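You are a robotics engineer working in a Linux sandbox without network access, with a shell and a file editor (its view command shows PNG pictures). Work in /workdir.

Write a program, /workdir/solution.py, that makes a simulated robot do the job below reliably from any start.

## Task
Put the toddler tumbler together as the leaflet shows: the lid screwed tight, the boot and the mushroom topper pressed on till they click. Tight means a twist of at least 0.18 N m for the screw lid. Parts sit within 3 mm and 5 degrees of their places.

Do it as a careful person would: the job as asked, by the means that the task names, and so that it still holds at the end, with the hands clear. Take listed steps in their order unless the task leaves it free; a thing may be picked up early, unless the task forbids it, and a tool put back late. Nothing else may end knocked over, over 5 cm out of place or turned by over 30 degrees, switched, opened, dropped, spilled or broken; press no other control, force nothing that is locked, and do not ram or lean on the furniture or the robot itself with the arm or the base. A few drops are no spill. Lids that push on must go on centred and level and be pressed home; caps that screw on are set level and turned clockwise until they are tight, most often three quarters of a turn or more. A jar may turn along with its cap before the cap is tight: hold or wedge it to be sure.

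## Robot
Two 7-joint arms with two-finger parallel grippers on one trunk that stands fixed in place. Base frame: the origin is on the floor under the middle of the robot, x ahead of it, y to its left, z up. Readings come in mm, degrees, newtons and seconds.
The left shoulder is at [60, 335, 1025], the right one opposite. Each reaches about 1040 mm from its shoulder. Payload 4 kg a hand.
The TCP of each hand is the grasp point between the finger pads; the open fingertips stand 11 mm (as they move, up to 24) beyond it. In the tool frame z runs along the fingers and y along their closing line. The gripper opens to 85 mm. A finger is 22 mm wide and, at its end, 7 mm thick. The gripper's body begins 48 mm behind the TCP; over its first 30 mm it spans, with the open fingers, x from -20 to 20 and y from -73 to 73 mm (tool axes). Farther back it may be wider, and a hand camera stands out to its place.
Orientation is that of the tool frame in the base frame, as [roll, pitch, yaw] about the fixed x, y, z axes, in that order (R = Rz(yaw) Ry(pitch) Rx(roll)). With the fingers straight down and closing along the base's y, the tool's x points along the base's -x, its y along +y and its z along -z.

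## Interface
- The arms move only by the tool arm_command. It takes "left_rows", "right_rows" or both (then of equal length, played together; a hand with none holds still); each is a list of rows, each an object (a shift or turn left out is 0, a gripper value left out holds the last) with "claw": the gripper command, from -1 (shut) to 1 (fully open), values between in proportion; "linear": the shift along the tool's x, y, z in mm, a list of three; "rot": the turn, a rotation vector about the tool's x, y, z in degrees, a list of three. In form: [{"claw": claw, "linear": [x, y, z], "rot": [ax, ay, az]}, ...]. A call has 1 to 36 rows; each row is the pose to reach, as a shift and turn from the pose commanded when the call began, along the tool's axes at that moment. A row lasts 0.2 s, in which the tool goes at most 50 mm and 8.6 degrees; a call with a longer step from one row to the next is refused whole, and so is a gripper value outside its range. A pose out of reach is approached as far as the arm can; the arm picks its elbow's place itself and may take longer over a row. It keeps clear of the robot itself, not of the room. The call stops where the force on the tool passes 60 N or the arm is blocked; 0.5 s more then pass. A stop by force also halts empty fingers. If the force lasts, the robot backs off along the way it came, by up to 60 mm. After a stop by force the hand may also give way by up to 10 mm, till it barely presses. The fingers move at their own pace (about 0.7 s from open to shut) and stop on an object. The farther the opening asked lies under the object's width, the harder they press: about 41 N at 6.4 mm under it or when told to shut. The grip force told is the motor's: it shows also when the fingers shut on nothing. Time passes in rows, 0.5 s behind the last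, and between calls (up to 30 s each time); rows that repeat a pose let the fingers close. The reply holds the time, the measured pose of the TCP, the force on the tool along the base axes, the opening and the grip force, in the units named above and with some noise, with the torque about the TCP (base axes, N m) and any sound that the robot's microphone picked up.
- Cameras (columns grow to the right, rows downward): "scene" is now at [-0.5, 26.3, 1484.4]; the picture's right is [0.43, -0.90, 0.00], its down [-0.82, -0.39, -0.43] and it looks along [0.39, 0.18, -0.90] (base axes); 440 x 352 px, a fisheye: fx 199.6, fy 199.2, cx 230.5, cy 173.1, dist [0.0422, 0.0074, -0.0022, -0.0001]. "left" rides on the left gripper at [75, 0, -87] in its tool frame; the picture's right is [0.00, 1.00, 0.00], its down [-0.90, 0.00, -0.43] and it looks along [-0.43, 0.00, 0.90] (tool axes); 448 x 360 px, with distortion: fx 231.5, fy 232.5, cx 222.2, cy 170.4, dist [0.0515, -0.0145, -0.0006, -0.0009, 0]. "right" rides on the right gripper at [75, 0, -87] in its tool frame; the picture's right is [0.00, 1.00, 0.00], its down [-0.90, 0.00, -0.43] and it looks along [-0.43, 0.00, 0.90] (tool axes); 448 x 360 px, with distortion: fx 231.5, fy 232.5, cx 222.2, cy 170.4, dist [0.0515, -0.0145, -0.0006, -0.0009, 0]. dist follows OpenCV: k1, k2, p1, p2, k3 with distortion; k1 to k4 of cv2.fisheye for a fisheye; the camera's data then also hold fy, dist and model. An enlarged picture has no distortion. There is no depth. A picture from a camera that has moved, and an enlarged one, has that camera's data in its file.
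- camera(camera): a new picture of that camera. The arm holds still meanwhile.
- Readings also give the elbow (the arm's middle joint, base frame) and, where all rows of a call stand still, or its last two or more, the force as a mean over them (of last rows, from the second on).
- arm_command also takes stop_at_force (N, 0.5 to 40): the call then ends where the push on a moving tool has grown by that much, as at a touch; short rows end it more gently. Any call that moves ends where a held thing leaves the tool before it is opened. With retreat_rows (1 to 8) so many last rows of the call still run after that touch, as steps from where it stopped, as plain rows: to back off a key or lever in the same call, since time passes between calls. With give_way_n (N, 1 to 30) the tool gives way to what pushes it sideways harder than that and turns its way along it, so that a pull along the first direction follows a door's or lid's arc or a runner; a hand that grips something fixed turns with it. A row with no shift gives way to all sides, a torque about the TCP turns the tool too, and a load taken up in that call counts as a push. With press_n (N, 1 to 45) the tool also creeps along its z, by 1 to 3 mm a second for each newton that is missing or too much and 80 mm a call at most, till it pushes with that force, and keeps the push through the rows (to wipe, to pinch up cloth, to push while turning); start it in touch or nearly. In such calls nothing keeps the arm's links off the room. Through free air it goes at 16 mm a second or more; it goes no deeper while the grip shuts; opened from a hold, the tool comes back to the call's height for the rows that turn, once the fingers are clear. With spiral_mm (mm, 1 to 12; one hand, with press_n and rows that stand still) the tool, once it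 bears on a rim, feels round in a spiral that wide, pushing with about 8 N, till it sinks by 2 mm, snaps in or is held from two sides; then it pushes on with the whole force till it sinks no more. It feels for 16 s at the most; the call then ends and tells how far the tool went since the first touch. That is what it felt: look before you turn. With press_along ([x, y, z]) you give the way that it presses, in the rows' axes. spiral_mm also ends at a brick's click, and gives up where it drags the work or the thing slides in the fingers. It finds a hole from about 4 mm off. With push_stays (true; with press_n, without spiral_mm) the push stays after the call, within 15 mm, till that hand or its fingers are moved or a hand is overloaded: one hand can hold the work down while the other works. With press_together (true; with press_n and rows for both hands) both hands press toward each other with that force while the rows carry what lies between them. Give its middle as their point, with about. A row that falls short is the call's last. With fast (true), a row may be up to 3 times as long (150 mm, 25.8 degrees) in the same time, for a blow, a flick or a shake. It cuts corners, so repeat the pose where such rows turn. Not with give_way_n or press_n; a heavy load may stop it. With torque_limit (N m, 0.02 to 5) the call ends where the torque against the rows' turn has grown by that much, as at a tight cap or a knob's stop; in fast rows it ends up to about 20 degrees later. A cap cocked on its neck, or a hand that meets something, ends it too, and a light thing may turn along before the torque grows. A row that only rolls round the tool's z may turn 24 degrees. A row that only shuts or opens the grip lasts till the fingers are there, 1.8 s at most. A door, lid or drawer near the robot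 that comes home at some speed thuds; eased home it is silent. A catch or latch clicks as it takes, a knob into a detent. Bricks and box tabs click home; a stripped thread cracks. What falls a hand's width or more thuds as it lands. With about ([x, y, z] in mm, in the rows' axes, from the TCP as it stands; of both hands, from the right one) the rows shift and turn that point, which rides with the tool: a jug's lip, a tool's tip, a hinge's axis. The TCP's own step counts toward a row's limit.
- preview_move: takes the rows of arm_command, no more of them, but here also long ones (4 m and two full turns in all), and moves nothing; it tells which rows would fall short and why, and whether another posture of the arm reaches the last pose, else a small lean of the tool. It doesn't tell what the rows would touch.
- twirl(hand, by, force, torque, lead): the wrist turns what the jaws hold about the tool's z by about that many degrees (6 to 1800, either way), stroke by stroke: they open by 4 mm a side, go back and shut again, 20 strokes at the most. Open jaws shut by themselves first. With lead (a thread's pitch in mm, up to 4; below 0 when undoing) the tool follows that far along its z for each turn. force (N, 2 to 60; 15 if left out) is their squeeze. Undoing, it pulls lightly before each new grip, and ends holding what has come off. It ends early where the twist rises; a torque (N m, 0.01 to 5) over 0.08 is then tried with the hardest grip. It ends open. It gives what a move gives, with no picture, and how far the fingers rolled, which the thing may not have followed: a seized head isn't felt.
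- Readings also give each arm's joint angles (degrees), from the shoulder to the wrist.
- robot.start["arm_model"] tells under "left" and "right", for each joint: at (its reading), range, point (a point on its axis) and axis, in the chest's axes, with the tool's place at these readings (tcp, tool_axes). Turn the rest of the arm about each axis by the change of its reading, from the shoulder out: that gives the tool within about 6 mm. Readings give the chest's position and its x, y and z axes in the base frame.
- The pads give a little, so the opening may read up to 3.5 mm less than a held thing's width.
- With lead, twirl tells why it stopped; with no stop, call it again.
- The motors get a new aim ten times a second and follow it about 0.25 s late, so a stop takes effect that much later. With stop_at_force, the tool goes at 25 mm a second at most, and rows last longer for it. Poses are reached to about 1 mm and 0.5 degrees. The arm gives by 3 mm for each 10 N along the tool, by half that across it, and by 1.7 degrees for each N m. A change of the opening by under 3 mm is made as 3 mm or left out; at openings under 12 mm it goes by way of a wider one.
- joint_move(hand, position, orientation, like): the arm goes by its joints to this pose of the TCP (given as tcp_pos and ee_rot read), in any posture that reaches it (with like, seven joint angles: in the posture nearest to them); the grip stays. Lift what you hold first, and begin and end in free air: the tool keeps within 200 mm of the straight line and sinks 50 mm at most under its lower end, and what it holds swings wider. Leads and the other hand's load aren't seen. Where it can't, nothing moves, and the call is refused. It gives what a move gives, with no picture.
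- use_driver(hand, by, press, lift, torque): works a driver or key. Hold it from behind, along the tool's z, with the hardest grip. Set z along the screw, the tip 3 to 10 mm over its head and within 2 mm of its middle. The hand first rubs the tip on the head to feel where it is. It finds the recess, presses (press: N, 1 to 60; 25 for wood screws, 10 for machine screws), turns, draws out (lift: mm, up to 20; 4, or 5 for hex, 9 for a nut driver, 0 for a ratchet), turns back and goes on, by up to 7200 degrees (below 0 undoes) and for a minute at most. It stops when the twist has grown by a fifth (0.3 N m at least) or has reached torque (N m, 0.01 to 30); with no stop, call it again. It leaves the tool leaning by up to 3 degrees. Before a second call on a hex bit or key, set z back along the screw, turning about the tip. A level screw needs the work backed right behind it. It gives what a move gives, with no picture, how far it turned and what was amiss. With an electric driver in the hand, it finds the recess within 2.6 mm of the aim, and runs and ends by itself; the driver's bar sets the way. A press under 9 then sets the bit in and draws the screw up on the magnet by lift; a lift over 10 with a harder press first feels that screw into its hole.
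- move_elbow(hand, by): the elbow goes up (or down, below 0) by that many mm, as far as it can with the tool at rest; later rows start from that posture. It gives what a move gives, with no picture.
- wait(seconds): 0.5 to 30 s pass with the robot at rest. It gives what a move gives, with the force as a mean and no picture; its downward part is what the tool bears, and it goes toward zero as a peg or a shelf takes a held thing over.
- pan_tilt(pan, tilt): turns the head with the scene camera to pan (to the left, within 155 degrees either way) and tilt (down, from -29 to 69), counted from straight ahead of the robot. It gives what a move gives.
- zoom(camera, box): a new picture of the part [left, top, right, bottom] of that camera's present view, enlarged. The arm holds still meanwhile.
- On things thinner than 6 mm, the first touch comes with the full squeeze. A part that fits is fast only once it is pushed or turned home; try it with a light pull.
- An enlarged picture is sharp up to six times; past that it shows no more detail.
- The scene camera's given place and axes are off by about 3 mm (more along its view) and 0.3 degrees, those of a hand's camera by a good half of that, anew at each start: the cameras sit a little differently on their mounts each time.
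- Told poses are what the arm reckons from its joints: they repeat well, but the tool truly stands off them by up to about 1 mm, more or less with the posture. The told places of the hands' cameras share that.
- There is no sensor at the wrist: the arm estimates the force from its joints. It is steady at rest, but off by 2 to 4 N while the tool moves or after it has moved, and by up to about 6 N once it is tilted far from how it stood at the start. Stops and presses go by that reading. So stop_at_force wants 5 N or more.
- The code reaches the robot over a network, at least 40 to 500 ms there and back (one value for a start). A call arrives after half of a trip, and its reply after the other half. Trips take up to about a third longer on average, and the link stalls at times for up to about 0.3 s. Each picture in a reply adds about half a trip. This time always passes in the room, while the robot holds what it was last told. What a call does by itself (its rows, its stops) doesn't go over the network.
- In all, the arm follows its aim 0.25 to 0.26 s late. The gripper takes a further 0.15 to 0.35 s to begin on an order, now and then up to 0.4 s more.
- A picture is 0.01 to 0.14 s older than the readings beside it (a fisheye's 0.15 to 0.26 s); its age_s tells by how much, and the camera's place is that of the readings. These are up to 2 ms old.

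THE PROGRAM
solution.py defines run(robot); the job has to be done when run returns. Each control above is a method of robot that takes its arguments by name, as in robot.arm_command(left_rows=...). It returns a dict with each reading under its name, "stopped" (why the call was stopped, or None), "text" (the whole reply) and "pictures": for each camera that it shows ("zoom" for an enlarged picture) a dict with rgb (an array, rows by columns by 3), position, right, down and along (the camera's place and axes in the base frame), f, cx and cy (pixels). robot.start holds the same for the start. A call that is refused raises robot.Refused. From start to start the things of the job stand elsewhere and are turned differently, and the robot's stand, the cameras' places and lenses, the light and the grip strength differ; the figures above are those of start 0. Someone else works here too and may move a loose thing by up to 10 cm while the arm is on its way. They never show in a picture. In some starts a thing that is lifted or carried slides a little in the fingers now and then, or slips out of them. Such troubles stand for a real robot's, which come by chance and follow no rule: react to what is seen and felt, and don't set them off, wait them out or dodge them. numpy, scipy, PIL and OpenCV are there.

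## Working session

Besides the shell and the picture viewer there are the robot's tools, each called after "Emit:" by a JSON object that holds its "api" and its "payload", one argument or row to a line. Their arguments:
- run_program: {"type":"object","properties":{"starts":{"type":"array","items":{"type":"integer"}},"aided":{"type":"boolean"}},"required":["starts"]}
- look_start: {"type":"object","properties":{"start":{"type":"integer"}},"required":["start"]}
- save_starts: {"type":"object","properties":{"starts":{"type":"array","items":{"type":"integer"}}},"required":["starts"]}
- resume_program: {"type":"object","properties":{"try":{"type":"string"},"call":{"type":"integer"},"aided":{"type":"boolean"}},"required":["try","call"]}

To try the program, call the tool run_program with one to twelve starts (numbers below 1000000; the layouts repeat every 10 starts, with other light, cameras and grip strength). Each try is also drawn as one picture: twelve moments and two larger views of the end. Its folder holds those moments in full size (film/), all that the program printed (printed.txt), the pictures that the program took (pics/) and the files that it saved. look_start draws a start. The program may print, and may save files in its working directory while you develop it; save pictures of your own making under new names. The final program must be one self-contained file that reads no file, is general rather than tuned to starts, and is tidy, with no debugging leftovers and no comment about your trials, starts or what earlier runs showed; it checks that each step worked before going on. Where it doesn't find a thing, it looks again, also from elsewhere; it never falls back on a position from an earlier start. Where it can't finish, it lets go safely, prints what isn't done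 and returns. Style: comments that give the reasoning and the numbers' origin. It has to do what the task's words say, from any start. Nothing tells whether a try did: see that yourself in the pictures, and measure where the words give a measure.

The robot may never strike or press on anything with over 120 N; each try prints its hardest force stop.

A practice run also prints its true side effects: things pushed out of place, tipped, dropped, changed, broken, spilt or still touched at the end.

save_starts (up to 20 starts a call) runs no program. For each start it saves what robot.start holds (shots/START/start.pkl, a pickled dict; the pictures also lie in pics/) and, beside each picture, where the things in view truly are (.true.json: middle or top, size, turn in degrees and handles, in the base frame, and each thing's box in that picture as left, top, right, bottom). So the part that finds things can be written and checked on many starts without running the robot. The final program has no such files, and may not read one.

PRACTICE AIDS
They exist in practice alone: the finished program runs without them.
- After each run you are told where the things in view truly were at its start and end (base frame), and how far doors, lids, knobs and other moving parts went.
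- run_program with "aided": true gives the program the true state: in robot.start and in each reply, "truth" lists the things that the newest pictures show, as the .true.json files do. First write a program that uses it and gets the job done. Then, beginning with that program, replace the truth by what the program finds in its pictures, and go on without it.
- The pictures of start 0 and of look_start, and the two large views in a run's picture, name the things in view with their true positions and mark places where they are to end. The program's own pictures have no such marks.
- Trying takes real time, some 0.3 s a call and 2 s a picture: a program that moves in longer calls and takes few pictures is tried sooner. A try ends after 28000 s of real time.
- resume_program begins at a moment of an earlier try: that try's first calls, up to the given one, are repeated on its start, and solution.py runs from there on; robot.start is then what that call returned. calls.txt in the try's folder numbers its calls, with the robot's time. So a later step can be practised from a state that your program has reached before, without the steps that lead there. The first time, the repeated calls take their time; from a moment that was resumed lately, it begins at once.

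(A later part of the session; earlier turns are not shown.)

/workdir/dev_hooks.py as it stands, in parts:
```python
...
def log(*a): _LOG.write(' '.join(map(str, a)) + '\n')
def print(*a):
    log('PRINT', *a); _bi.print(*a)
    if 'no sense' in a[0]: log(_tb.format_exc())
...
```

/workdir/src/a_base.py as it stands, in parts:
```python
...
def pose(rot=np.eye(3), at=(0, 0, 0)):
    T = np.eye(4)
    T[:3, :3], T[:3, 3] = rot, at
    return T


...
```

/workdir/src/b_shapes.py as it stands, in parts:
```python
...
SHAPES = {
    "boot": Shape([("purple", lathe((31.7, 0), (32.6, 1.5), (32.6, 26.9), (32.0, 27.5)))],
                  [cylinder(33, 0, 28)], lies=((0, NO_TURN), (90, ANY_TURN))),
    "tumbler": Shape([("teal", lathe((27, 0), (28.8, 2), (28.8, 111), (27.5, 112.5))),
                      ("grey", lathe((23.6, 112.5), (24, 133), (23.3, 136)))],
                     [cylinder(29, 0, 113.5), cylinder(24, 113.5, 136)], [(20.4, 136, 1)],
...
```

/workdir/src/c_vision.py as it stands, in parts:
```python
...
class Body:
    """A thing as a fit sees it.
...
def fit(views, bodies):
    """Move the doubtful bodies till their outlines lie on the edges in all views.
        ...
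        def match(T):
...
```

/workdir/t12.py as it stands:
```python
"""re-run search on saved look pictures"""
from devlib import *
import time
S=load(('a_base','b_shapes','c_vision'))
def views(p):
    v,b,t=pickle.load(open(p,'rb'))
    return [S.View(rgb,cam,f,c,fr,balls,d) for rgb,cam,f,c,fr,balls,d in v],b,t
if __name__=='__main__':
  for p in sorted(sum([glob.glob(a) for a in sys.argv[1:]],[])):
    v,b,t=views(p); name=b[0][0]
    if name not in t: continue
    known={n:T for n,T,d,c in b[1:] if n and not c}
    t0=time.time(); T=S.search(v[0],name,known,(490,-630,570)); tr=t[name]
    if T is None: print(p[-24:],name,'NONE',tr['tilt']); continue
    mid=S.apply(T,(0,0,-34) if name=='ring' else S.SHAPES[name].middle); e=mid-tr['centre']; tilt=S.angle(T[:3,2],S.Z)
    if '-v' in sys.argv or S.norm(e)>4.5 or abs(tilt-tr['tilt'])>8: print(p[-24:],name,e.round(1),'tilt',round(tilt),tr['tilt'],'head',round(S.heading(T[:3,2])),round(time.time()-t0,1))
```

```bash
cd /workdir && cat dev_hooks.py; cat lg.sh; cat t20.py; ls runs | tail -30; ls runs/033_start33 | head -80
```

```text
# ============================================================ development hooks (not shipped)
import time as _t, traceback as _tb, builtins as _bi, pickle as _pk, os as _os
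np.set_printoptions(precision=2, suppress=True, linewidth=200)
_LOG = open('log.txt', 'w', buffering=1)
def log(*a): _LOG.write(' '.join(map(str, a)) + '\n')
def print(*a):
    log('PRINT', *a); _bi.print(*a)
    if 'no sense' in a[0]: log(_tb.format_exc())
_NAMES = {"silicone boot": "boot", "toddler tumbler": "tumbler", "handle ring": "ring", "screw lid": "lid",
         "drinking straw": "straw", "mushroom topper": "topper", "straw holder": "holder", "wooden stand": "stand", "leaflet": "leaflet"}
_S = {'n': 0, 'time': 0, 'truth': {}, 'pic': 0, 'depth': 0, 'fits': None, 'job': None}
def _mid(name, T): return apply(T, (0, 0, -34) if name == 'ring' else SHAPES[name].middle)
def _tr(name):
    t = _S['truth'].get(name)
    return '' if not t else f"TRUE {t['centre']} tilt {t['tilt']} yaw {t['yaw']}"
_call = Rig.call
def call(self, control, **a):
    _S['job'] = self
    orig = getattr(self.robot, control)
    class R:
        Refused = self.robot.Refused
    box = {}
    def wrapped(**kw):
        box['r'] = orig(**kw); return box['r']
    robot, self.robot = self.robot, R
    setattr(R, control, staticmethod(wrapped))
    try:
        return _call(self, control, **a)
    finally:
        self.robot = robot
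        r = box.get('r') or {}
        _S['n'] += bool(r)
        if not r: log('      REFUSED', control, {k: np.round(v).tolist() if k in ('position', 'orientation', 'like') else str(v)[:100] for k, v in a.items()})
        for t in r.get('truth') or []:
            n = _NAMES.get(t['name'])
            if n:
                o = _S['truth'].get(n)
                if o and norm(np.subtract(o['centre'], t['centre'])) > 6 and n not in [l.name for l in self.loads.values()] and n not in self.seated:
                    log('      !! moved', n, o['centre'], '->', t['centre'], t['tilt'])
                _S['truth'][n] = t
        for hh, l in self.loads.items():
            t = next((t for t in r.get('truth') or [] if _NAMES.get(t['name']) == l.name), None)
            if t:
                now = apply(inv(self.tool[hh]), t['centre']); key, old = _S.get('inhand', (None, None))
                if key == (hh, l.name) and norm(now - old) > 2.2: log('      !! slid', l.name, now - old, 'tilt', t['tilt'], 'at', t['centre'])
                _S['inhand'] = (hh, l.name), now
        if not self.loads: _S.pop('inhand', None)
        if 'left_tcp_pos' in r:
            _S['time'] = r['time_s']
            h = a.get('hand') or ('left' if 'left_rows' in a else 'right')
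            ex = [x for x in r['text'].split('\n') if x.startswith(('heard', 'left the', 'went'))]
            opts = {k: v for k, v in a.items() if k not in ('left_rows', 'right_rows', 'hand', 'position', 'orientation', 'like')}
            rows = a.get(h + '_rows')
            what = '' if rows is None else f"claw{(rows[0]['claw']+1)*42.5:.0f}" if 'claw' in rows[0] else f"x{len(rows)}"
            if 'like' in a: what = f"dev{np.abs(np.subtract(r[h + '_joint angles'], a['like'])).max():.0f}"
            log(f"      #{_S['n']} {r['time_s']} {control[:5]} {h[0]} {what} {opts or ''} p{r[h+'_tcp_pos']} F{r[h+'_contact_force']} T{r[h+'_ft_torque'][2]}/{r[OTHER[h]+'_ft_torque'][2]} op{r[h+'_opening']}/{r[h+'_grip_force']}", (r['stopped'] or '')[:110], *ex)
Rig.call = call
_fit = fit
def fit(views, bodies):
    start = [b.pose for b in bodies]
    _fit(views, bodies)
    _S['fits'] = (views, bodies, start)
def _draw(tag):
    views, bodies, start = _S['fits']
    ims = []
    for view in views:
        im = view.rgb.copy()
        for b in bodies:
            if b.doubt is None: continue
            pts, n, c = outline(view, b, bodies)
            if len(pts) < 4: continue
            uv = view.project(apply(b.place(view), pts)); miss, sc = find_edges(view, uv, n, c, 0, 2.5)
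            for p, m, s in zip(uv, miss, sc):
                cv2.circle(im, tuple(p.round().astype(int).tolist()), 1, (0, 255, 0) if s > .15 and abs(m) < 1.5 else (255, 0, 255), -1)
        ims.append(cv2.resize(im, (448, 360)))
    _S['pic'] += 1
    cv2.imwrite(f"v{_S['pic']:03d}_{tag}.jpg", np.hstack(ims)[:, :, ::-1])
    with open(f"v{_S['pic']:03d}_{tag}.pkl", 'wb') as f:
        nm = {id(s): n for n, s in SHAPES.items()}
        _pk.dump(([(v.rgb, v.camera, v.f, v.centre, v.frames, v.balls, v.doubt) for v in views],
                  [(nm.get(id(b.shape)), p, b.doubt, b.carrier) for b, p in zip(bodies, start)], dict(_S['truth'])), f)
    if tag == 'measure' and len(bodies) > 1 and bodies[1].pivot is not None:
        at = apply(bodies[0].place(views[0]), np.zeros(3)); o = bodies[0].errors(views[0], at) - bodies[1].errors(views[0], at)
        log('    doubts', np.linalg.svd(o[:2])[1], len(views))
    for b, p in zip(bodies, start):
        if b.doubt is not None:
            n = nm.get(id(b.shape)); P = b.place(views[0])
            if n in _NAMES.values():
                log(f"    v{_S['pic']} {n} mid {_mid(n, P)} tilt {angle(P[:3,2], Z):.1f} moved {apply(b.pose, b.shape.middle) - apply(p, b.shape.middle)} rot {rotvec(b.pose @ inv(p))} seen {np.array(b.seen).round(2).tolist()}", _tr(n))
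def _wrap(cls, name, after=None):
    f = getattr(cls, name, None)
    if f is None: return
    def g(self, *a, **k):
        t0 = _t.process_time(); _S['fits'] = None
        log(' ' * _S['depth'] + f">{name}", *[x for x in a if isinstance(x, (str, int, float))], f"t={_S['time']} #{_S['n']}")
        if name in ('step', 'insert', 'screw', 'press', 'straighten'):
            d = {k: v for k, v in self.__dict__.items() if k not in ('robot', 'arms', 'room', 'loads', 'lens')}
            d['lens'] = {c: {**p, 'rgb': np.broadcast_to(np.uint8(0), p['rgb'].shape).shape} for c, p in self.lens.items()}
            _pk.dump((d, {h: tuple(l) for h, l in self.loads.items()}, 'unseen' in self.room, _S['start'], _S['n']), open(f"state_{_S['n']}.pkl", 'wb'))
        _S['depth'] += 1; r = None
        try:
            r = f(self, *a, **k); return r
        finally:
            _S['depth'] -= 1
            if after: after(self, r, *a)
            if _t.process_time() - t0 > 3: log(' ' * _S['depth'] + f"<{name} cpu {_t.process_time() - t0:.1f}")
    setattr(cls, name, g)
def _pic(tag): return lambda self, r, *a: _S['fits'] and _draw(tag)
def _after_survey(self, r, *a):
    log('   ', ' | '.join(f"{n} {_mid(n, T).round().astype(int).tolist()}" + (f" e{(_mid(n, T) - _S['truth'][n]['centre']).round().astype(int).tolist()}" if n in _S['truth'] and n != 'leaflet' else '') for n, T in self.things.items()), np.round(self.edges))
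def _after_plan(self, r, name, *a):
    if r:
        G = inv(self.things[name]) @ r[2][1]
        log('    plan', r[0], 'tool z', r[2][1][:3, 2], 'in part: z', G[:3, 2], 'x', G[:3, 0], 'at', G[:3, 3], 'lift', (r[2][2] - r[2][1])[2, 3].round(), 'open', r[3], 'q', r[4].round())
    else: log('    NO PLAN')
for _n in ('step', 'fetch', 'take', 'carry', 'insert', 'press', 'screw', 'relocate', 'put_down', 'release', 'lower', 'watch', 'tighten', 'inspect', 'site_boot', 'move_cup', 'way_aside'): _wrap(Job, _n)
for _n in ('measure', 'confirm', 'recentre', 'last_look', 'find_load'): _wrap(Job, _n, _pic(_n))
def _after_lean(self, r, *a):
    _S['fits'] and _draw('lean')
    if r: log('    LEAN', round(angle(r[1] - r[0], Z), 1), (r[1] - r[0])[:2], 'true', *[np.subtract(_S['truth'][n]['centre'], _S['truth']['lid']['centre'])[:2] for n in ('topper', 'straw') if n in _S['truth']], _S['truth'].get('topper', {}).get('tilt'))
_wrap(Job, 'lean', _after_lean); _wrap(Job, 'straighten')
_stroke = Job.stroke
def stroke(self, *a):
    r = _stroke(self, *a); log('    TWIST', round(r, 2), a[2:]); return r
Job.stroke = stroke
_find = Handler.find
def find(self, views, name, guesses, doubt, carrier=None, least=0.5):
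    r = _find(self, views, name, guesses, doubt, carrier, least)
    if len(guesses) > 1 and r is not None: _find(self, views, name, [r], doubt, carrier, least)
    return r
Handler.find = find
def _after_look(self, r, hand, name, *a):
    if _S['fits']:
        views, bodies, start = _S['fits']
        if name in self.things:
            b = Body(SHAPES[name], self.things[name], (1,) * 6); b.seen = [(0, 0)]
            _S['fits'] = views, [b] + bodies[1:], [b.pose] + start[1:]
        _draw('look')
_wrap(Job, 'look_closely', _after_look)
_wrap(Job, 'survey', _after_survey); _wrap(Job, 'plan', _after_plan)
_run = run
def run(robot):
    t0 = _t.time()
    try:
        if 'RESUME' in globals():
            d, loads, unseen, start, _S['n'] = _pk.load(open('/workdir/' + RESUME, 'rb'))
            job = Job.__new__(Job); World.__init__(job, start); _S['start'] = start
            job.__dict__.update(globals().get('DEFAULTS', {})); job.__dict__.update(d); job.robot = robot
            for p in job.lens.values(): p['rgb'] = np.zeros(p['rgb'], np.uint8)
            job.loads = {h: Load(*l) for h, l in loads.items()}
            if not unseen: job.room.pop('unseen')
            globals().get('GO', Job.work)(job)
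        else:
            _S['start'] = {k: robot.start[k] for k in ('arm_model', 'chest axes', 'chest position')}
            _run(robot)
    except Exception: log(_tb.format_exc()); _bi.print('CRASH', _tb.format_exc()[-400:])
    log('END', ' | '.join(f"{n} {_S['truth'][n]['centre']} {_S['truth'][n]['tilt']}" for n in PARTS if n in _S['truth']))
    log('real', round(_t.time() - t0), 'cpu', round(_t.process_time()), 'sim', _S['time'], 'calls', _S['n'])
#!/bin/bash
# lg.sh RUN FROM TO [grep -v pattern]: log lines between two call numbers
awk -v a="$2" -v b="$3" '{ if ($1 ~ /^#[0-9]+$/) n=substr($1,2)+0; if (n>=a && n<=b) print }' /workdir/runs/$1/log.txt | grep -v "leaflet${4:+\\|$4}" | sed "s/{'stop_at_force': \([0-9]*\)}/saf\1/; s/the commanded pose is now the measured//; s/stopped in row \([0-9]*\) ([a-z]* hand):/STOP\1/; s/^ *//; s/, /,/g; s/  */ /g" | cut -c1-${W:-170}
from t12 import *
def bodies(b): return [S.Body(S.SHAPES[n],T,d,c) for n,T,d,c in b]
if __name__=='__main__':
  v,b,t=views(sys.argv[1]); B=bodies(b); view=v[0]
  im=cv2.resize(np.clip(view.rgb*1.5,0,255).astype(np.uint8),None,fx=2,fy=2,interpolation=cv2.INTER_CUBIC)
  like=cv2.resize((view.like['teal']*255).astype(np.uint8),None,fx=2,fy=2)
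  for body in B[:2]:
    pts,n,c=S.outline(view,body,B); uv=view.project(S.apply(body.place(view),pts))
    for p in uv: cv2.circle(im,tuple((p*2+.5).round().astype(int).tolist()),1,(0,0,255),-1)
  print(view.rgb.shape, view.scale(B[1].pose[:3,3]+(0,0,130)))
  mont([im[:420,200:720],like[:420,200:720]],2,'m.png')
  for k in ([0],[1],[0,1],[0,1,2]):
    B=bodies(b); S.fit([v[i] for i in k],B); print(k,B[1].pose[:2,3],np.array(B[1].seen).round(2).tolist())
030_start32
030_start33
030_start35
030_start37
031_start20
031_start21
031_start22
031_start23
031_start24
031_start25
031_start26
031_start27
031_start28
031_start29
032_start30
032_start31
032_start32
032_start33
032_start34
032_start35
032_start36
032_start37
033_start12
033_start14
033_start15
033_start16
033_start18
033_start19
033_start33
033_start37
calls.txt
film
film.png
log.txt
pics
printed.txt
solution.py
state_11.pkl
state_110.pkl
state_138.pkl
state_152.pkl
state_165.pkl
state_168.pkl
state_177.pkl
state_192.pkl
state_217.pkl
state_231.pkl
state_24.pkl
state_240.pkl
state_248.pkl
state_255.pkl
state_262.pkl
state_270.pkl
state_278.pkl
state_28.pkl
state_285.pkl
state_292.pkl
state_300.pkl
state_307.pkl
state_314.pkl
state_321.pkl
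state_329.pkl
state_337.pkl
state_346.pkl
state_353.pkl
state_360.pkl
state_367.pkl
state_375.pkl
state_382.pkl
state_389.pkl
state_396.pkl
state_404.pkl
state_69.pkl
state_8.pkl
state_93.pkl
v001_look.jpg
v001_look.pkl
v002_last_look.jpg
v002_last_look.pkl
v003_look.jpg
v003_look.pkl
v004_last_look.jpg
v004_last_look.pkl
v005_look.jpg
v005_look.pkl
v006_last_look.jpg
v006_last_look.pkl
v007_look.jpg
v007_look.pkl
v008_look.jpg
v008_look.pkl
v009_look.jpg
v009_look.pkl
v010_last_look.jpg
v010_last_look.pkl
v011_look.jpg
v011_look.pkl
v012_look.jpg
v012_look.pkl
v013_last_look.jpg
v013_last_look.pkl
v014_measure.jpg
v014_measure.pkl
v015_measure.jpg
v015_measure.pkl
v016_measure.jpg
v016_measure.pkl
v017_confirm.jpg
v017_confirm.pkl
v018_recentre.jpg
```

```bash
cd /workdir && cat t12.py | head -30; cat mont.py; for r in runs/03[0-3]_*; do awk -v r=$r '/>recentre/{tag=$0; getline; while ($0 !~ /^ *v[0-9]+ /) { if ((getline)<=0) break }; match($0,/seen \[\[[^]]*\]/); s=substr($0,RSTART+7,RLENGTH-8); split(tag,a," "); printf "%s:%s ", substr(a[3],1,2), s} END{print ""}' $r/log.txt | sed 's/[0-9.]*, //g' | cut -c1-150; done
```

```text
"""re-run search on saved look pictures"""
from devlib import *
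import time
S=load(('a_base','b_shapes','c_vision'))
def views(p):
    v,b,t=pickle.load(open(p,'rb'))
    return [S.View(rgb,cam,f,c,fr,balls,d) for rgb,cam,f,c,fr,balls,d in v],b,t
if __name__=='__main__':
  for p in sorted(sum([glob.glob(a) for a in sys.argv[1:]],[])):
    v,b,t=views(p); name=b[0][0]
    if name not in t: continue
    known={n:T for n,T,d,c in b[1:] if n and not c}
    t0=time.time(); T=S.search(v[0],name,known,(490,-630,570)); tr=t[name]
    if T is None: print(p[-24:],name,'NONE',tr['tilt']); continue
    mid=S.apply(T,(0,0,-34) if name=='ring' else S.SHAPES[name].middle); e=mid-tr['centre']; tilt=S.angle(T[:3,2],S.Z)
    if '-v' in sys.argv or S.norm(e)>4.5 or abs(tilt-tr['tilt'])>8: print(p[-24:],name,e.round(1),'tilt',round(tilt),tr['tilt'],'head',round(S.heading(T[:3,2])),round(time.time()-t0,1))
import sys,cv2,numpy as np
out=sys.argv[1]; cols=int(sys.argv[2]); fs=sys.argv[3:]
ims=[cv2.imread(f) for f in fs]
H=max(i.shape[0] for i in ims); W=max(i.shape[1] for i in ims)
rows=(len(ims)+cols-1)//cols
M=np.zeros((rows*H,cols*W,3),np.uint8)
for k,(i,f) in enumerate(zip(ims,fs)):
    r,c=divmod(k,cols); M[r*H:r*H+i.shape[0],c*W:c*W+i.shape[1]]=i
    cv2.putText(M,f.split('/')[-1][:-4],(c*W+3,r*H+14),0,0.45,(0,0,255),1)
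cv2.imwrite(out,M)
tu:0.62 tu:0.72 li:0.89 to:0.87 
tu:0.9 tu:0.84 li:0.91 
tu:0.87 tu:0.89 li:0.94 to:0.91 
tu:0.87 
tu:0.9 tu:0.91 li:0.94 to:0.93 

tu:0.88 tu:0.81 li:0.94 to:0.88 
tu:0.88 tu:0.66 li:0.93 to:0.87 
tu:0.87 tu:0.79 li:0.91 to:0.93 
tu:0.89 tu:0.87 li:0.94 to:0.91 
tu:0.86 tu:0.86 li:0.94 to:0.92 
tu:0.84 tu:0.87 li:0.9 tu:0.89 li:0.95 to:0.8 
tu:0.88 tu:0.69 li:0.92 to:0.92 
tu:0.87 tu:0.81 li:0.93 to:0.88 
tu:0.87 tu:0.7 li:0.95 to:0.87 
tu:0.88 tu:0.89 li:0.91 to:0.93 
tu:0.88 tu:0.63 li:0.93 to:0.85 
tu:0.88 tu:0.93 li:0.94 to:0.92 
tu:0.86 tu:0.89 li:0.94 to:0.91 
tu:0.86 tu:0.78 li:0.95 


tu:0.75 tu:0.64 li:0.92 to:0.89 
tu:0.88 tu:0.7 li:0.94 
tu:0.88 tu:0.91 li:0.94 
tu:0.87 tu:0.57 li:0.86 to:0.9 
tu:0.89 tu:0.83 li:0.99 to:0.91 
tu:0.87 tu:0.6 li:0.95 to:0.91 
tu:0.86 
tu:0.86 tu:0.79 li:0.91 to:0.91 
tu:0.87 tu:0.48 tu:0.49 tu:0.45 tu:0.49 tu:0.47 tu:0.49 tu:0.47 tu:0.47 tu:0.47 tu:0.49 tu:0.25 tu:0.39 
tu:0.88 tu:0.65 li:0.94 to:0.93 
```

```bash
cd /workdir && cat src/b_shapes.py | sed -n 1,165p; grep -n "recentre" runs/033_start33/log.txt | head -4; ls runs/033_start33/*recentre.jpg | head -4
```

```text
# ------------------------------------------------------------------------------------ shapes
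# All sizes were measured in enlarged pictures of the things. A part's frame has z along its
# axis, pointing up in the finished cup, and its origin at its foot (the ring: at its middle).

Solid = namedtuple("Solid", "into half")  # into: to its own frame; half: (r, h) or (x, y, z)


def cylinder(radius, z0, z1, frame=np.eye(4)):
    return Solid(inv(frame @ shift(z=(z0 + z1) / 2)), np.array([radius, (z1 - z0) / 2]))


def block(low, high, frame=np.eye(4)):
    low, high = np.array(low, float), np.array(high, float)
    return Solid(inv(frame @ shift(*(low + high) / 2)), (high - low) / 2)


def distance(solids, points):
    """Signed distance of points from the nearest of some cylinders and blocks."""
    best = np.full(points.shape[:-1], np.inf)
    for into, half in solids:
        p = np.abs(apply(into, points))
        if len(half) == 2:
            p = np.stack([np.hypot(p[..., 0], p[..., 1]), p[..., 2]], -1)
        p -= half
        best = np.minimum(best, norm(np.maximum(p, 0), axis=-1) + np.minimum(p.max(-1), 0))
    return best


ANY_TURN, NO_TURN = range(0, 360, 10), (0,)


class Shape:
    """A thing's model.

    pieces: convex clouds of points, each with its colour ("grey": none to go by)
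    solids: what it takes up as an obstacle
    rims:   (radius, height, side) of round edges that show from above (1) or below (-1)
    lies:   for each way to lie on the table, the usual one first: its tilt, and the turns about
            the vertical that look different
    colour: what to look for on the table; that of the first piece unless given
    """

    def __init__(self, pieces, solids=(), rims=(), lies=((0, NO_TURN),), colour=None):
        self.pieces, self.solids, self.rims = pieces, solids, rims
        self.faces = [np.unique(ConvexHull(p).equations.round(4), axis=0) for _, p in pieces]
        self.colour = colour or pieces[0][0]
        self.points = np.vstack([points for _, points in pieces])
        self.middle = (self.points.min(0) + self.points.max(0)) / 2
        self.radius = norm(self.points - self.middle, axis=1).max()
        self.rests = [(self.on_table(turn(X, tilt) @ shift(*-self.middle)), turns)
                      for tilt, turns in lies]
        # As a load it is a skin of points, 12 mm apart at the most along each cylinder.
        self.skin = np.vstack([np.zeros((0, 3))] + [
            apply(inv(into), circle(half[0], z, 12 if half[0] > 10 else 4))
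            for into, half in solids if len(half) == 2
            for z in np.linspace(-half[1], half[1], int(half[1] / 6) + 2)])

    def on_table(self, T):
        """Pose T raised or lowered till the thing touches the table."""
        return shift(z=TABLE - apply(T, self.points)[:, 2].min()) @ T


def handle_ring():
    """A flat ring with two handles of 8 mm rod that run out along x and then hang down."""
    pieces = [("yellow", np.array([[r * np.cos(a), r * np.sin(a), z]
                                   for a in np.radians([k, k + 7.5, k + 15])
                                   for r in (24.8, 31) for z in (-3.6, 3.6)]))
              for k in range(0, 360, 15)]
    solids = [cylinder(31, -3.6, 3.6)]
    bends = np.array([(29, 0, 0), (52.3, 0, -0.5), (59.1, 0, -5.1), (62, 0, -10.3),
                      (66.2, 0, -33.8), (52.2, 0, -66.2)])
    for side in (1, -1):
        line = bends * (side, 1, 1)
        for a, b in zip(line, line[1:]):
            frame = shift(*a) @ swing(Z, unit(b - a))
            length = norm(b - a)
            pieces.append(("yellow", apply(frame, lathe((4.1, -0.6), (4.1, length + 0.6), n=16))))
            solids.append(cylinder(4.1, 0, length, frame))
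    # It lies on its rim and both tips, or on its back.
    return Shape(pieces, solids, lies=((66.8, ANY_TURN), (180, ANY_TURN)))


def leaflet():
    """A board 420 mm wide that leans back on a prop; origin mid-foot, x toward its back."""
    lean = turn(Y, 20)
    return Shape([("white", apply(lean, corners((0, -210, 0), (2, 210, 282))))],
                 [block((-3, -212, 0), (6, 212, 285), lean), block((60, -212, 0), (200, 212, 240))],
                 lies=((0, range(-45, 46, 3)),))


SHAPES = {
    "boot": Shape([("purple", lathe((31.7, 0), (32.6, 1.5), (32.6, 26.9), (32.0, 27.5)))],
                  [cylinder(33, 0, 28)], lies=((0, NO_TURN), (90, ANY_TURN))),
    "tumbler": Shape([("teal", lathe((27, 0), (28.8, 2), (28.8, 111), (27.5, 112.5))),
                      ("grey", lathe((23.6, 112.5), (24, 133), (23.3, 136)))],
                     [cylinder(29, 0, 113.5), cylinder(24, 113.5, 136)], [(20.4, 136, 1)],
                     ((90, ANY_TURN), (0, NO_TURN), (180, NO_TURN))),
    "ring": handle_ring(),
    "lid": Shape([("grey", lathe((28.5, 0), (28.5, 17), (27.7, 20.5))),
                  ("grey", lathe((9, 24), (8, 33.6)))],
                 [cylinder(28.5, 0, 22), cylinder(9, 22, 34)],
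                 [(27.7, 20.5, 1), (8, 33.6, 1), (4.5, 32, 1), (28.5, 0, -1), (24.5, 0, -1)],
                 ((0, NO_TURN), (90, ANY_TURN), (146.6, ANY_TURN), (180, NO_TURN)), "white"),
    "straw": Shape([("pink", lathe((4, 0), (4, 158), n=24)), ("grey", lathe((4, 158), (4, 188), n=24))],
                   [cylinder(4, 0, 188)], [(3, 188, 1)]),
    "topper": Shape([("red", lathe((14.5, 12.8), (13.2, 19), (10.4, 23.4), (7.5, 25.5), (3, 27))),
                     ("grey", lathe((8.5, 0), (8.5, 12.8), n=32))],
                    [cylinder(14.5, 12.8, 27), cylinder(8.5, 0, 12.8)], [(8.5, 0, -1), (4.2, 0, -1)],
                    # Fallen, it lies on stem and rim, or anywhere on the slope of its cap.
                    lies=((0, NO_TURN), *[(tilt, ANY_TURN) for tilt in (65, 102, 122, 146, 163)],
                          (180, NO_TURN))),
    "holder": Shape([("brown", corners((-30, -30, 0), (30, 30, 46)))],
                    [block((-30, -30, 0), (30, 30, 46))], lies=((0, range(0, 90, 10)),)),
    "stand": Shape([("brown", lathe((36, 0), (36, 8))), ("brown", lathe((29, 8), (29, 78))),
                    ("brown", lathe((24, 78), (23, 88)))],
                   [cylinder(36, 0, 8), cylinder(29, 8, 89)]),
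    "leaflet": leaflet(),
}
SHAPES["cup"] = Shape([(colour, points + (0, 0, z)) for name, z in (("tumbler", 4.5), ("boot", 0))
                       for colour, points in SHAPES[name].pieces if colour != "grey"])
PARTS = ("boot", "tumbler", "ring", "lid", "straw", "topper")  # in the leaflet's order

# Height of each part's origin over the table in the finished cup: the boot's floor is 4.5 thick,
# the ring lies on the tumbler's shoulder and the lid on the ring, the straw stands on the
# tumbler's floor and reaches 12 mm into the topper.
SEAT = {"boot": 0.0, "tumbler": 4.5, "ring": 121.7, "lid": 125.3, "straw": 9.0, "topper": 185.0}
# What each part is lined up with, and how high the mouth lies in the frame of that. The lid goes
# by the ring, which is within 0.8 mm of the neck's axis and shows far better than the shiny neck.
MATE = {"tumbler": ("boot", 27.5), "ring": ("tumbler", 136.0), "lid": ("ring", 18.8),
        "straw": ("lid", 33.6), "topper": ("straw", 188.0)}
LID_LOOSE = 6.0  # the lid rests this much higher on the thread: two turns of 3 mm
PITCH = 3.0
STRAW_IN_HOLDER = 6.0  # the floor of the holder's bore


def fingertip(opening):
    """How far the tips reach beyond the TCP: they swing on 57.5 mm links, 11 mm when open."""
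    return np.sqrt(57.5 ** 2 - (opening / 2 - 5.6) ** 2) - 33.0


def hand_balls(opening):
    """Balls (x, y, z, radius) in the tool frame that fill the hand; the first 24 are the pads."""
    y, z = opening / 2, fingertip(opening)
    pad = [(x, y + 3.5, z - back, 3.5) for x in (-7, 0, 7) for back in (3.5, 12, 22, 33)]
    links = [(0, y + 7.5, z - 14, 7), (0, y + 7.5, z - 26, 7), (0, 18, -66, 22), (0, 30, -85, 22),
             (56, 28, -147, 25)]
    for s in (1, -1):
        links += [(5 * s, y + 10, z - 44, 10), (5 * s, y + 24, z - 50, 10),
                  (11 * s, 0.7 * y + 9, 0.7 * z - 54, 9), (4 * s, y / 2 + 43, z / 2 - 64, 11),
                  (4 * s, 60, -78, 12)]
    # The gripper's base, the wrist, a box on one side and the camera on the other.
    body = [(0, 0, -118, 42), (0, 0, -160, 40), (0, 0, -200, 40), (0, 0, -245, 45),
            (-40, 0, -88, 19), (-40, 0, -104, 19), (80, 0, -94, 21), (55, 0, -110, 12)]
    mirror = np.array([1, -1, 1, 1])
    return np.vstack([pad, pad * mirror, links, links * mirror, body])


def pads(opening):
    """The finger pads in the tool frame as pictures show them: 22 by 37.5 mm, corners rounded."""
    z = fingertip(opening) + 1.2
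    edge = [(6 + 5 * np.sin(a), z - 5 + 5 * np.cos(a)) for a in np.radians(range(0, 91, 15))]
    edge.append((11, z - 37.5))
    return Shape([("grey", np.array([(s * x, side * (opening / 2 + y), z) for x, z in edge
                                     for s in (1, -1) for y in (0, 7)])) for side in (1, -1)])
227:  >recentre left tumbler t=267.3 #139
386:   >recentre right tumbler t=467.2 #244
407:   >recentre right tumbler t=499.9 #258
429:   >recentre right tumbler t=536.9 #274
runs/033_start33/v018_recentre.jpg
runs/033_start33/v031_recentre.jpg
runs/033_start33/v033_recentre.jpg
runs/033_start33/v035_recentre.jpg
```

```bash
cd /workdir && cat > t28.py <<'E'
"""side recentre views: fit with different sets of parts"""
from t20 import *
import re
for p in sorted(sum([glob.glob(a) for a in sys.argv[1:]],[])):
    v,b,t=views(p)
    if b[0][0]!='tumbler' or 'lid' not in [x[0] for x in b] or abs(v[0].camera[2,2])>0.8: continue
    out=[]
    poses={n:T for n,T,d,c in b if n}
    for name in ('tumbler','ring','lid','boot'):
        body=S.Body(S.SHAPES[name],poses[name],(3,3,.3,0,0,0) if name!='ring' else (3,3,.5,0,0,3))
        S.fit(v,[body]+[S.Body(S.SHAPES[n],T) for n,T in poses.items() if n!=name])
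        e=body.pose[:2,3]-np.array(t['tumbler']['centre'][:2])
        out.append(f"{name[:2]} {body.seen[0][0]:3.0f} {body.seen[0][1]:.2f} {e.round(1)}")
    print(p[5:21],(poses['tumbler'][:2,3]-t['tumbler']['centre'][:2]).round(1),' | '.join(out))
E
python3 t28.py 'runs/031_*/v*_recentre.pkl' 'runs/03[23]_*/v*_recentre.pkl' 2>&1 | cut -c1-170; python3 mont.py m.png 2 runs/033_start33/v031_recentre.jpg runs/033_start33/v033_recentre.jpg
```

```text
031_start20/v019 [0.  1.3] tu 150 0.81 [0.7 0.1] | ri 529 0.90 [ 0.6 -0. ] | li 168 0.84 [0.5 0.4] | bo  82 0.91 [0.8 0.2]
031_start21/v017 [ 0.9 -0.1] tu 149 0.66 [0.5 1.1] | ri 549 0.90 [0.3 0.9] | li 167 0.71 [-1.  -3.4] | bo  76 0.83 [0.4 0.9]
031_start22/v024 [-0.4 -1.3] tu  97 0.79 [-0.6 -1.6] | ri 555 0.91 [-0.9 -0.8] | li 170 0.81 [-1.2  0.3] | bo   0 0.00 [-0.4 -1.3]
031_start23/v019 [1.  0.8] tu 134 0.87 [ 0.1 -1.3] | ri 532 0.89 [ 0.3 -0.1] | li 279 0.85 [0.1 0.4] | bo  72 0.86 [ 0.4 -0.4]
031_start24/v019 [-0.2  1.4] tu  93 0.86 [ 0.6 -0.9] | ri 505 0.92 [ 0.9 -0.6] | li 168 0.86 [-0.1  0.3] | bo   0 0.00 [-0.2  1.4]
031_start25/v017 [-0.3 -1.5] tu 151 0.87 [-0.1 -3.7] | ri 553 0.88 [-0.3 -2.4] | li 164 0.89 [-1.2  0.4] | bo  81 0.81 [-0.3 -1.9]
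031_start25/v021 [-0.6 -1.1] tu 139 0.89 [-0.3 -2.9] | ri 514 0.92 [-0.7 -2. ] | li 175 0.91 [-1.8  1.5] | bo  78 0.87 [-0.5 -1.6]
031_start26/v018 [1.2 1.2] tu 152 0.69 [-0.1  2.5] | ri 559 0.85 [-0.2  1.7] | li 169 0.73 [-3.2 -3.7] | bo  72 0.72 [-0.2  2.1]
031_start27/v017 [0.6 0.5] tu 149 0.81 [ 0.6 -2. ] | ri 511 0.92 [ 0.8 -1.8] | li 168 0.79 [-0.4 -0.2] | bo  73 0.86 [ 0.8 -1.3]
031_start28/v021 [-0.8  1.4] tu 150 0.70 [1.2 0.2] | ri 512 0.86 [ 1.4 -0.2] | li 165 0.77 [0.2 1.7] | bo  99 0.87 [0.8 0.4]
031_start29/v020 [-0.1  1. ] tu 100 0.89 [ 0.6 -1.4] | ri 528 0.89 [ 0.4 -0.3] | li 167 0.80 [ 0.8 -1.6] | bo   0 0.00 [-0.1  1. ]
032_start30/v029 [0.2 1.3] tu 136 0.63 [0.3 1.9] | ri 552 0.83 [0.1 1.4] | li 276 0.86 [-0.2  0.7] | bo 106 0.85 [0.1 1.5]
032_start31/v024 [ 0.2 -0.1] tu 129 0.93 [ 1.1 -0.2] | ri 538 0.93 [ 1.  -0.7] | li 304 0.78 [ 1.3 -1.9] | bo  92 0.82 [ 1.6 -0.5]
032_start32/v025 [-0.3 -1.2] tu 131 0.89 [ 1.6 -1.2] | ri 519 0.91 [ 1.5 -1.4] | li 302 0.88 [ 1.4 -1.1] | bo 105 0.92 [ 1.9 -1.3]
032_start33/v019 [-0.7  0.7] tu 147 0.78 [-0.7 -1.7] | ri 521 0.92 [-0.9 -1.2] | li 166 0.76 [-1.5  0.8] | bo  79 0.81 [-0.9 -0.8]
032_start36/v028 [-0.6 -0.1] tu 149 0.64 [-0.1  0.4] | ri 549 0.82 [0.1 0.1] | li 163 0.83 [-0.5  0.6] | bo  80 0.81 [0.1 0.1]
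032_start37/v029 [ 0.5 -3.3] tu 152 0.70 [-1.7 -5.1] | ri 561 0.91 [-2.  -2.8] | li 166 0.86 [-3.1 -0.8] | bo  75 0.80 [-1.9 -2.8]
033_start12/v025 [0.8 0.5] tu 134 0.91 [ 1.6 -2.7] | ri 492 0.96 [ 1.5 -1.8] | li 335 0.89 [ 1.3 -1.5] | bo  93 0.82 [ 1.6 -1.6]
033_start14/v021 [-0.6  0.1] tu 151 0.57 [0.2 0.9] | ri 541 0.86 [0.3 0.9] | li 166 0.83 [-0.   0.7] | bo  58 0.80 [0.1 0.9]
033_start15/v027 [1.1 1.2] tu 151 0.83 [ 1.  -2.2] | ri 505 0.93 [ 1.3 -1.7] | li 169 0.63 [-0.7  4.6] | bo  71 0.86 [ 0.9 -0.9]
033_start16/v019 [ 0.1 -0.7] tu 152 0.60 [0.3 1.3] | ri 525 0.83 [0.6 1.2] | li 167 0.81 [-1.5 -2.4] | bo  78 0.84 [0.3 1.6]
033_start19/v027 [0.7 0.1] tu 133 0.79 [0.3 2.1] | ri 528 0.83 [0.3 1.4] | li 282 0.79 [-0.7  0.2] | bo 106 0.72 [0.2 1.5]
033_start33/v031 [-0.7 -0.2] tu 154 0.48 [-0.1  1.5] | ri 521 0.81 [0.1 1.5] | li 166 0.66 [-1.7 -3.5] | bo  75 0.83 [0.1 1.5]
033_start33/v033 [0.4 0.2] tu 147 0.49 [0.2 1.9] | ri 540 0.85 [0.2 1.7] | li 167 0.80 [-0.4  0.4] | bo  73 0.86 [0.2 1.9]
033_start33/v035 [0.2 0.4] tu 129 0.45 [0.1 1.9] | ri 540 0.87 [0.1 1.6] | li 287 0.84 [-0.3  0.9] | bo  97 0.86 [0.1 1.7]
033_start33/v037 [0.2 1. ] tu 151 0.49 [0.1 2. ] | ri 555 0.84 [-0.   1.4] | li 166 0.85 [-0.7  0.2] | bo  73 0.86 [0.1 1.8]
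033_start33/v039 [0.3 0.4] tu 148 0.47 [-0.   1.9] | ri 552 0.83 [0.1 1.6] | li 163 0.83 [-0.6  0.4] | bo  75 0.87 [0.1 1.8]
033_start33/v041 [0.3 0.1] tu 146 0.49 [0.1 1.8] | ri 547 0.83 [0.2 1.6] | li 166 0.81 [-0.4  0.6] | bo  73 0.90 [0.2 1.7]
033_start33/v043 [ 0.7 -0.1] tu 148 0.47 [-0.2  1.8] | ri 542 0.82 [-0.1  1.6] | li 165 0.82 [-0.7  0.5] | bo  75 0.80 [-0.   1.8]
033_start33/v045 [0.5 0.7] tu 149 0.47 [-0.1  1.8] | ri 558 0.82 [-0.2  1.3] | li 166 0.81 [-0.8  0. ] | bo  75 0.80 [-0.1  1.7]
033_start33/v047 [0.1 1. ] tu 145 0.47 [-0.4  2.4] | ri 557 0.84 [-0.6  1.6] | li 167 0.77 [-0.8  1.6] | bo  75 0.83 [-0.4  2.1]
033_start33/v049 [ 0.4 -0.3] tu 148 0.49 [-0.1  1.8] | ri 529 0.83 [0.1 1.8] | li 166 0.82 [-0.5  0.8] | bo  78 0.84 [0.1 1.8]
033_start33/v051 [0.2 0.9] tu 128 0.25 [0.3 2.1] | ri 552 0.86 [0.2 1.6] | li 284 0.78 [-0.   1.3] | bo  97 0.86 [0.2 1.8]
033_start33/v053 [0.3 0.4] tu 129 0.39 [-0.5  1.9] | ri 535 0.85 [-0.4  1.8] | li 284 0.84 [-1.1  0.4] | bo  94 0.89 [-0.5  1.9]
033_start37/v022 [-0.6  0.7] tu 147 0.65 [0.7 1.3] | ri 545 0.83 [0.8 1.2] | li 169 0.85 [-0.   0.4] | bo  77 0.83 [1.  1.5]
```

View /workdir/m.png

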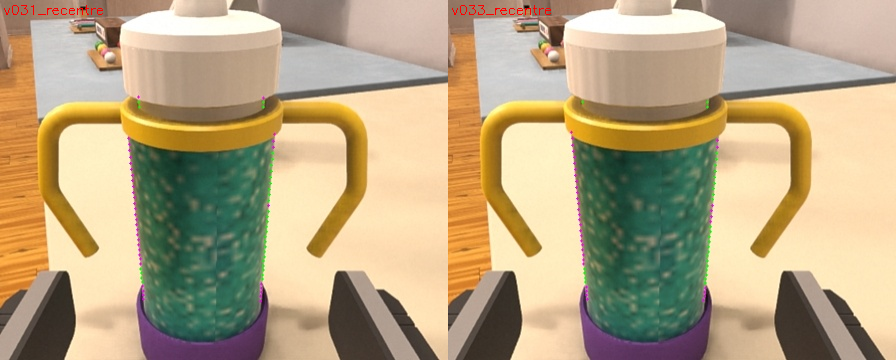

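```bash
cd /workdir && cat > t29.py <<'E'
"""lowest shares per (tag, part) in logs"""
import sys,re,glob,collections,numpy as np
D=collections.defaultdict(list)
for r in sorted(sum([glob.glob(f'runs/{a}_*') for a in sys.argv[1:]],[])):
    tags={int(f.split('/')[-1][1:4]):f.split('_',2)[-1][:-4] for f in glob.glob(r+'/v*.jpg')}
    for l in open(r+'/log.txt'):
        m=re.match(r' +v(\d+) (\w+) mid .* seen (\[\[.*?\]\])',l)
        if not m: continue
        s=np.array(eval(m[3])); n=int(m[1])
        if s[:,0].sum()==0: continue
        D[tags.get(n),m[2]].append((round(float(s[:,0]@s[:,1]/s[:,0].sum()),2),r[5:8]+'/'+r.split('start')[1]+f'/{n}'))
for k in sorted(D,key=str):
    v=sorted(D[k]); print(k,len(v),'med',v[len(v)//2][0],*[f'{a}@{b}' for a,b in v[:4]])
E
python3 t29.py 029 030 031 032 033
```

```text
('confirm', 'lid') 86 med 0.93 0.82@029/29/23 0.85@030/30/22 0.86@033/33/44 0.87@033/33/36
('confirm', 'ring') 41 med 0.83 0.0@033/18/17 0.0@033/18/19 0.0@033/18/23 0.0@033/18/24
('confirm', 'straw') 33 med 0.86 0.8@029/29/31 0.81@031/27/25 0.83@029/27/24 0.84@029/20/27
('confirm', 'topper') 36 med 0.89 0.84@030/30/41 0.85@029/20/32 0.85@030/30/43 0.85@031/26/30
('confirm', 'tumbler') 53 med 0.81 0.06@032/34/12 0.08@032/35/7 0.08@032/35/8 0.09@032/34/13
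('find_load', 'ring') 2 med 0.85 0.78@029/28/9 0.85@033/37/12
('find_load', 'topper') 1 med 0.12 0.12@032/32/45
('find_load', 'tumbler') 1 med 0.82 0.82@033/19/9
('last_look', 'boot') 14 med 1.0 0.0@031/24/2 0.0@032/32/6 0.99@032/31/4 0.99@033/33/4
('last_look', 'lid') 58 med 0.92 0.87@032/33/13 0.87@032/36/24 0.87@033/33/29 0.88@031/23/15
('last_look', 'ring') 44 med 0.91 0.77@032/32/16 0.84@033/14/10 0.87@033/33/24 0.88@030/32/9
('last_look', 'straw') 44 med 0.9 0.21@030/32/30 0.7@030/32/32 0.78@032/32/32 0.79@031/27/22
('last_look', 'topper') 68 med 0.85 0.02@033/15/35 0.45@032/32/44 0.77@030/30/32 0.77@030/32/45
('last_look', 'tumbler') 60 med 0.79 0.63@033/18/5 0.68@033/12/2 0.69@029/29/4 0.7@032/36/10
('lean', 'lid') 19 med 0.89 0.86@031/28/36 0.86@032/36/48 0.87@032/32/57 0.88@031/20/33
('lean', 'topper') 19 med 0.87 0.82@031/25/35 0.84@033/15/62 0.85@031/27/32 0.86@031/26/32
('look', 'ring') 8 med 0.29 0.11@033/18/25 0.18@033/18/20 0.19@033/18/18 0.29@033/18/21
('look', 'straw') 4 med 0.24 0.22@030/31/43 0.23@030/32/26 0.24@030/31/50 0.42@030/32/28
('look', 'topper') 2 med 0.47 0.29@029/29/39 0.47@029/29/42
('measure', 'boot') 88 med 0.95 0.8@030/30/6 0.8@030/30/7 0.81@029/29/6 0.82@029/25/5
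('measure', 'lid') 157 med 0.9 0.77@029/29/20 0.79@029/29/22 0.8@029/29/19 0.8@033/16/16
('measure', 'ring') 103 med 0.84 0.73@033/33/26 0.77@033/33/25 0.78@029/28/10 0.78@030/30/13
('measure', 'straw') 139 med 0.9 0.76@030/30/36 0.78@031/23/25 0.79@033/37/30 0.8@029/25/28
('measure', 'topper') 69 med 0.79 0.12@032/32/46 0.62@033/15/57 0.63@030/35/35 0.64@029/21/31
('measure', 'tumbler') 226 med 0.76 0.5@031/22/18 0.54@029/29/5 0.54@031/22/21 0.55@030/30/6
('recentre', 'lid') 37 med 0.93 0.54@029/27/18 0.54@029/29/25 0.86@033/14/22 0.89@030/30/21
('recentre', 'topper') 31 med 0.9 0.78@029/25/31 0.8@031/25/34 0.85@032/30/46 0.87@030/30/39
('recentre', 'tumbler') 88 med 0.86 0.25@033/33/51 0.39@033/33/53 0.45@033/33/35 0.47@033/33/39
('straighten', 'lid') 17 med 0.88 0.84@029/28/34 0.84@030/30/42 0.84@030/30/46 0.85@029/26/31
('straighten', 'topper') 17 med 0.9 0.83@029/22/31 0.84@029/25/32 0.86@029/28/34 0.87@029/21/35
```

```bash
cd /workdir && sed -i 's/v\[:4\]/v[:int(os.environ.get("N",4))]/; s/^import sys/import os,sys/' t29.py && N=14 python3 t29.py 029 030 031 032 033 | grep "measure', 'tumb\|confirm', 'tumb\|measure', 'topp"; python3 mont.py m.png 1 runs/029_start29/v005_measure.jpg runs/030_start30/v006_measure.jpg
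```

```text
('confirm', 'tumbler') 53 med 0.81 0.06@032/34/12 0.08@032/35/7 0.08@032/35/8 0.09@032/34/13 0.11@032/35/3 0.11@032/35/9 0.13@032/35/4 0.13@032/35/6 0.14@032/34/7 0.15@032/34/9 0.16@032/35/5 0.17@032/34/11 0.2@032/34/8 0.26@032/34/10
('measure', 'topper') 69 med 0.79 0.12@032/32/46 0.62@033/15/57 0.63@030/35/35 0.64@029/21/31 0.65@031/27/28 0.66@031/25/31 0.66@032/31/39 0.69@029/25/28 0.69@031/29/32 0.69@033/14/34 0.69@033/16/29 0.7@029/26/27 0.7@029/28/29 0.7@031/24/31
('measure', 'tumbler') 226 med 0.76 0.5@031/22/18 0.54@029/29/5 0.54@031/22/21 0.55@030/30/6 0.55@031/22/17 0.56@029/29/20 0.56@031/22/16 0.58@033/33/14 0.59@029/29/22 0.59@029/29/6 0.6@029/29/13 0.6@030/31/15 0.6@031/22/22 0.61@030/30/7
```

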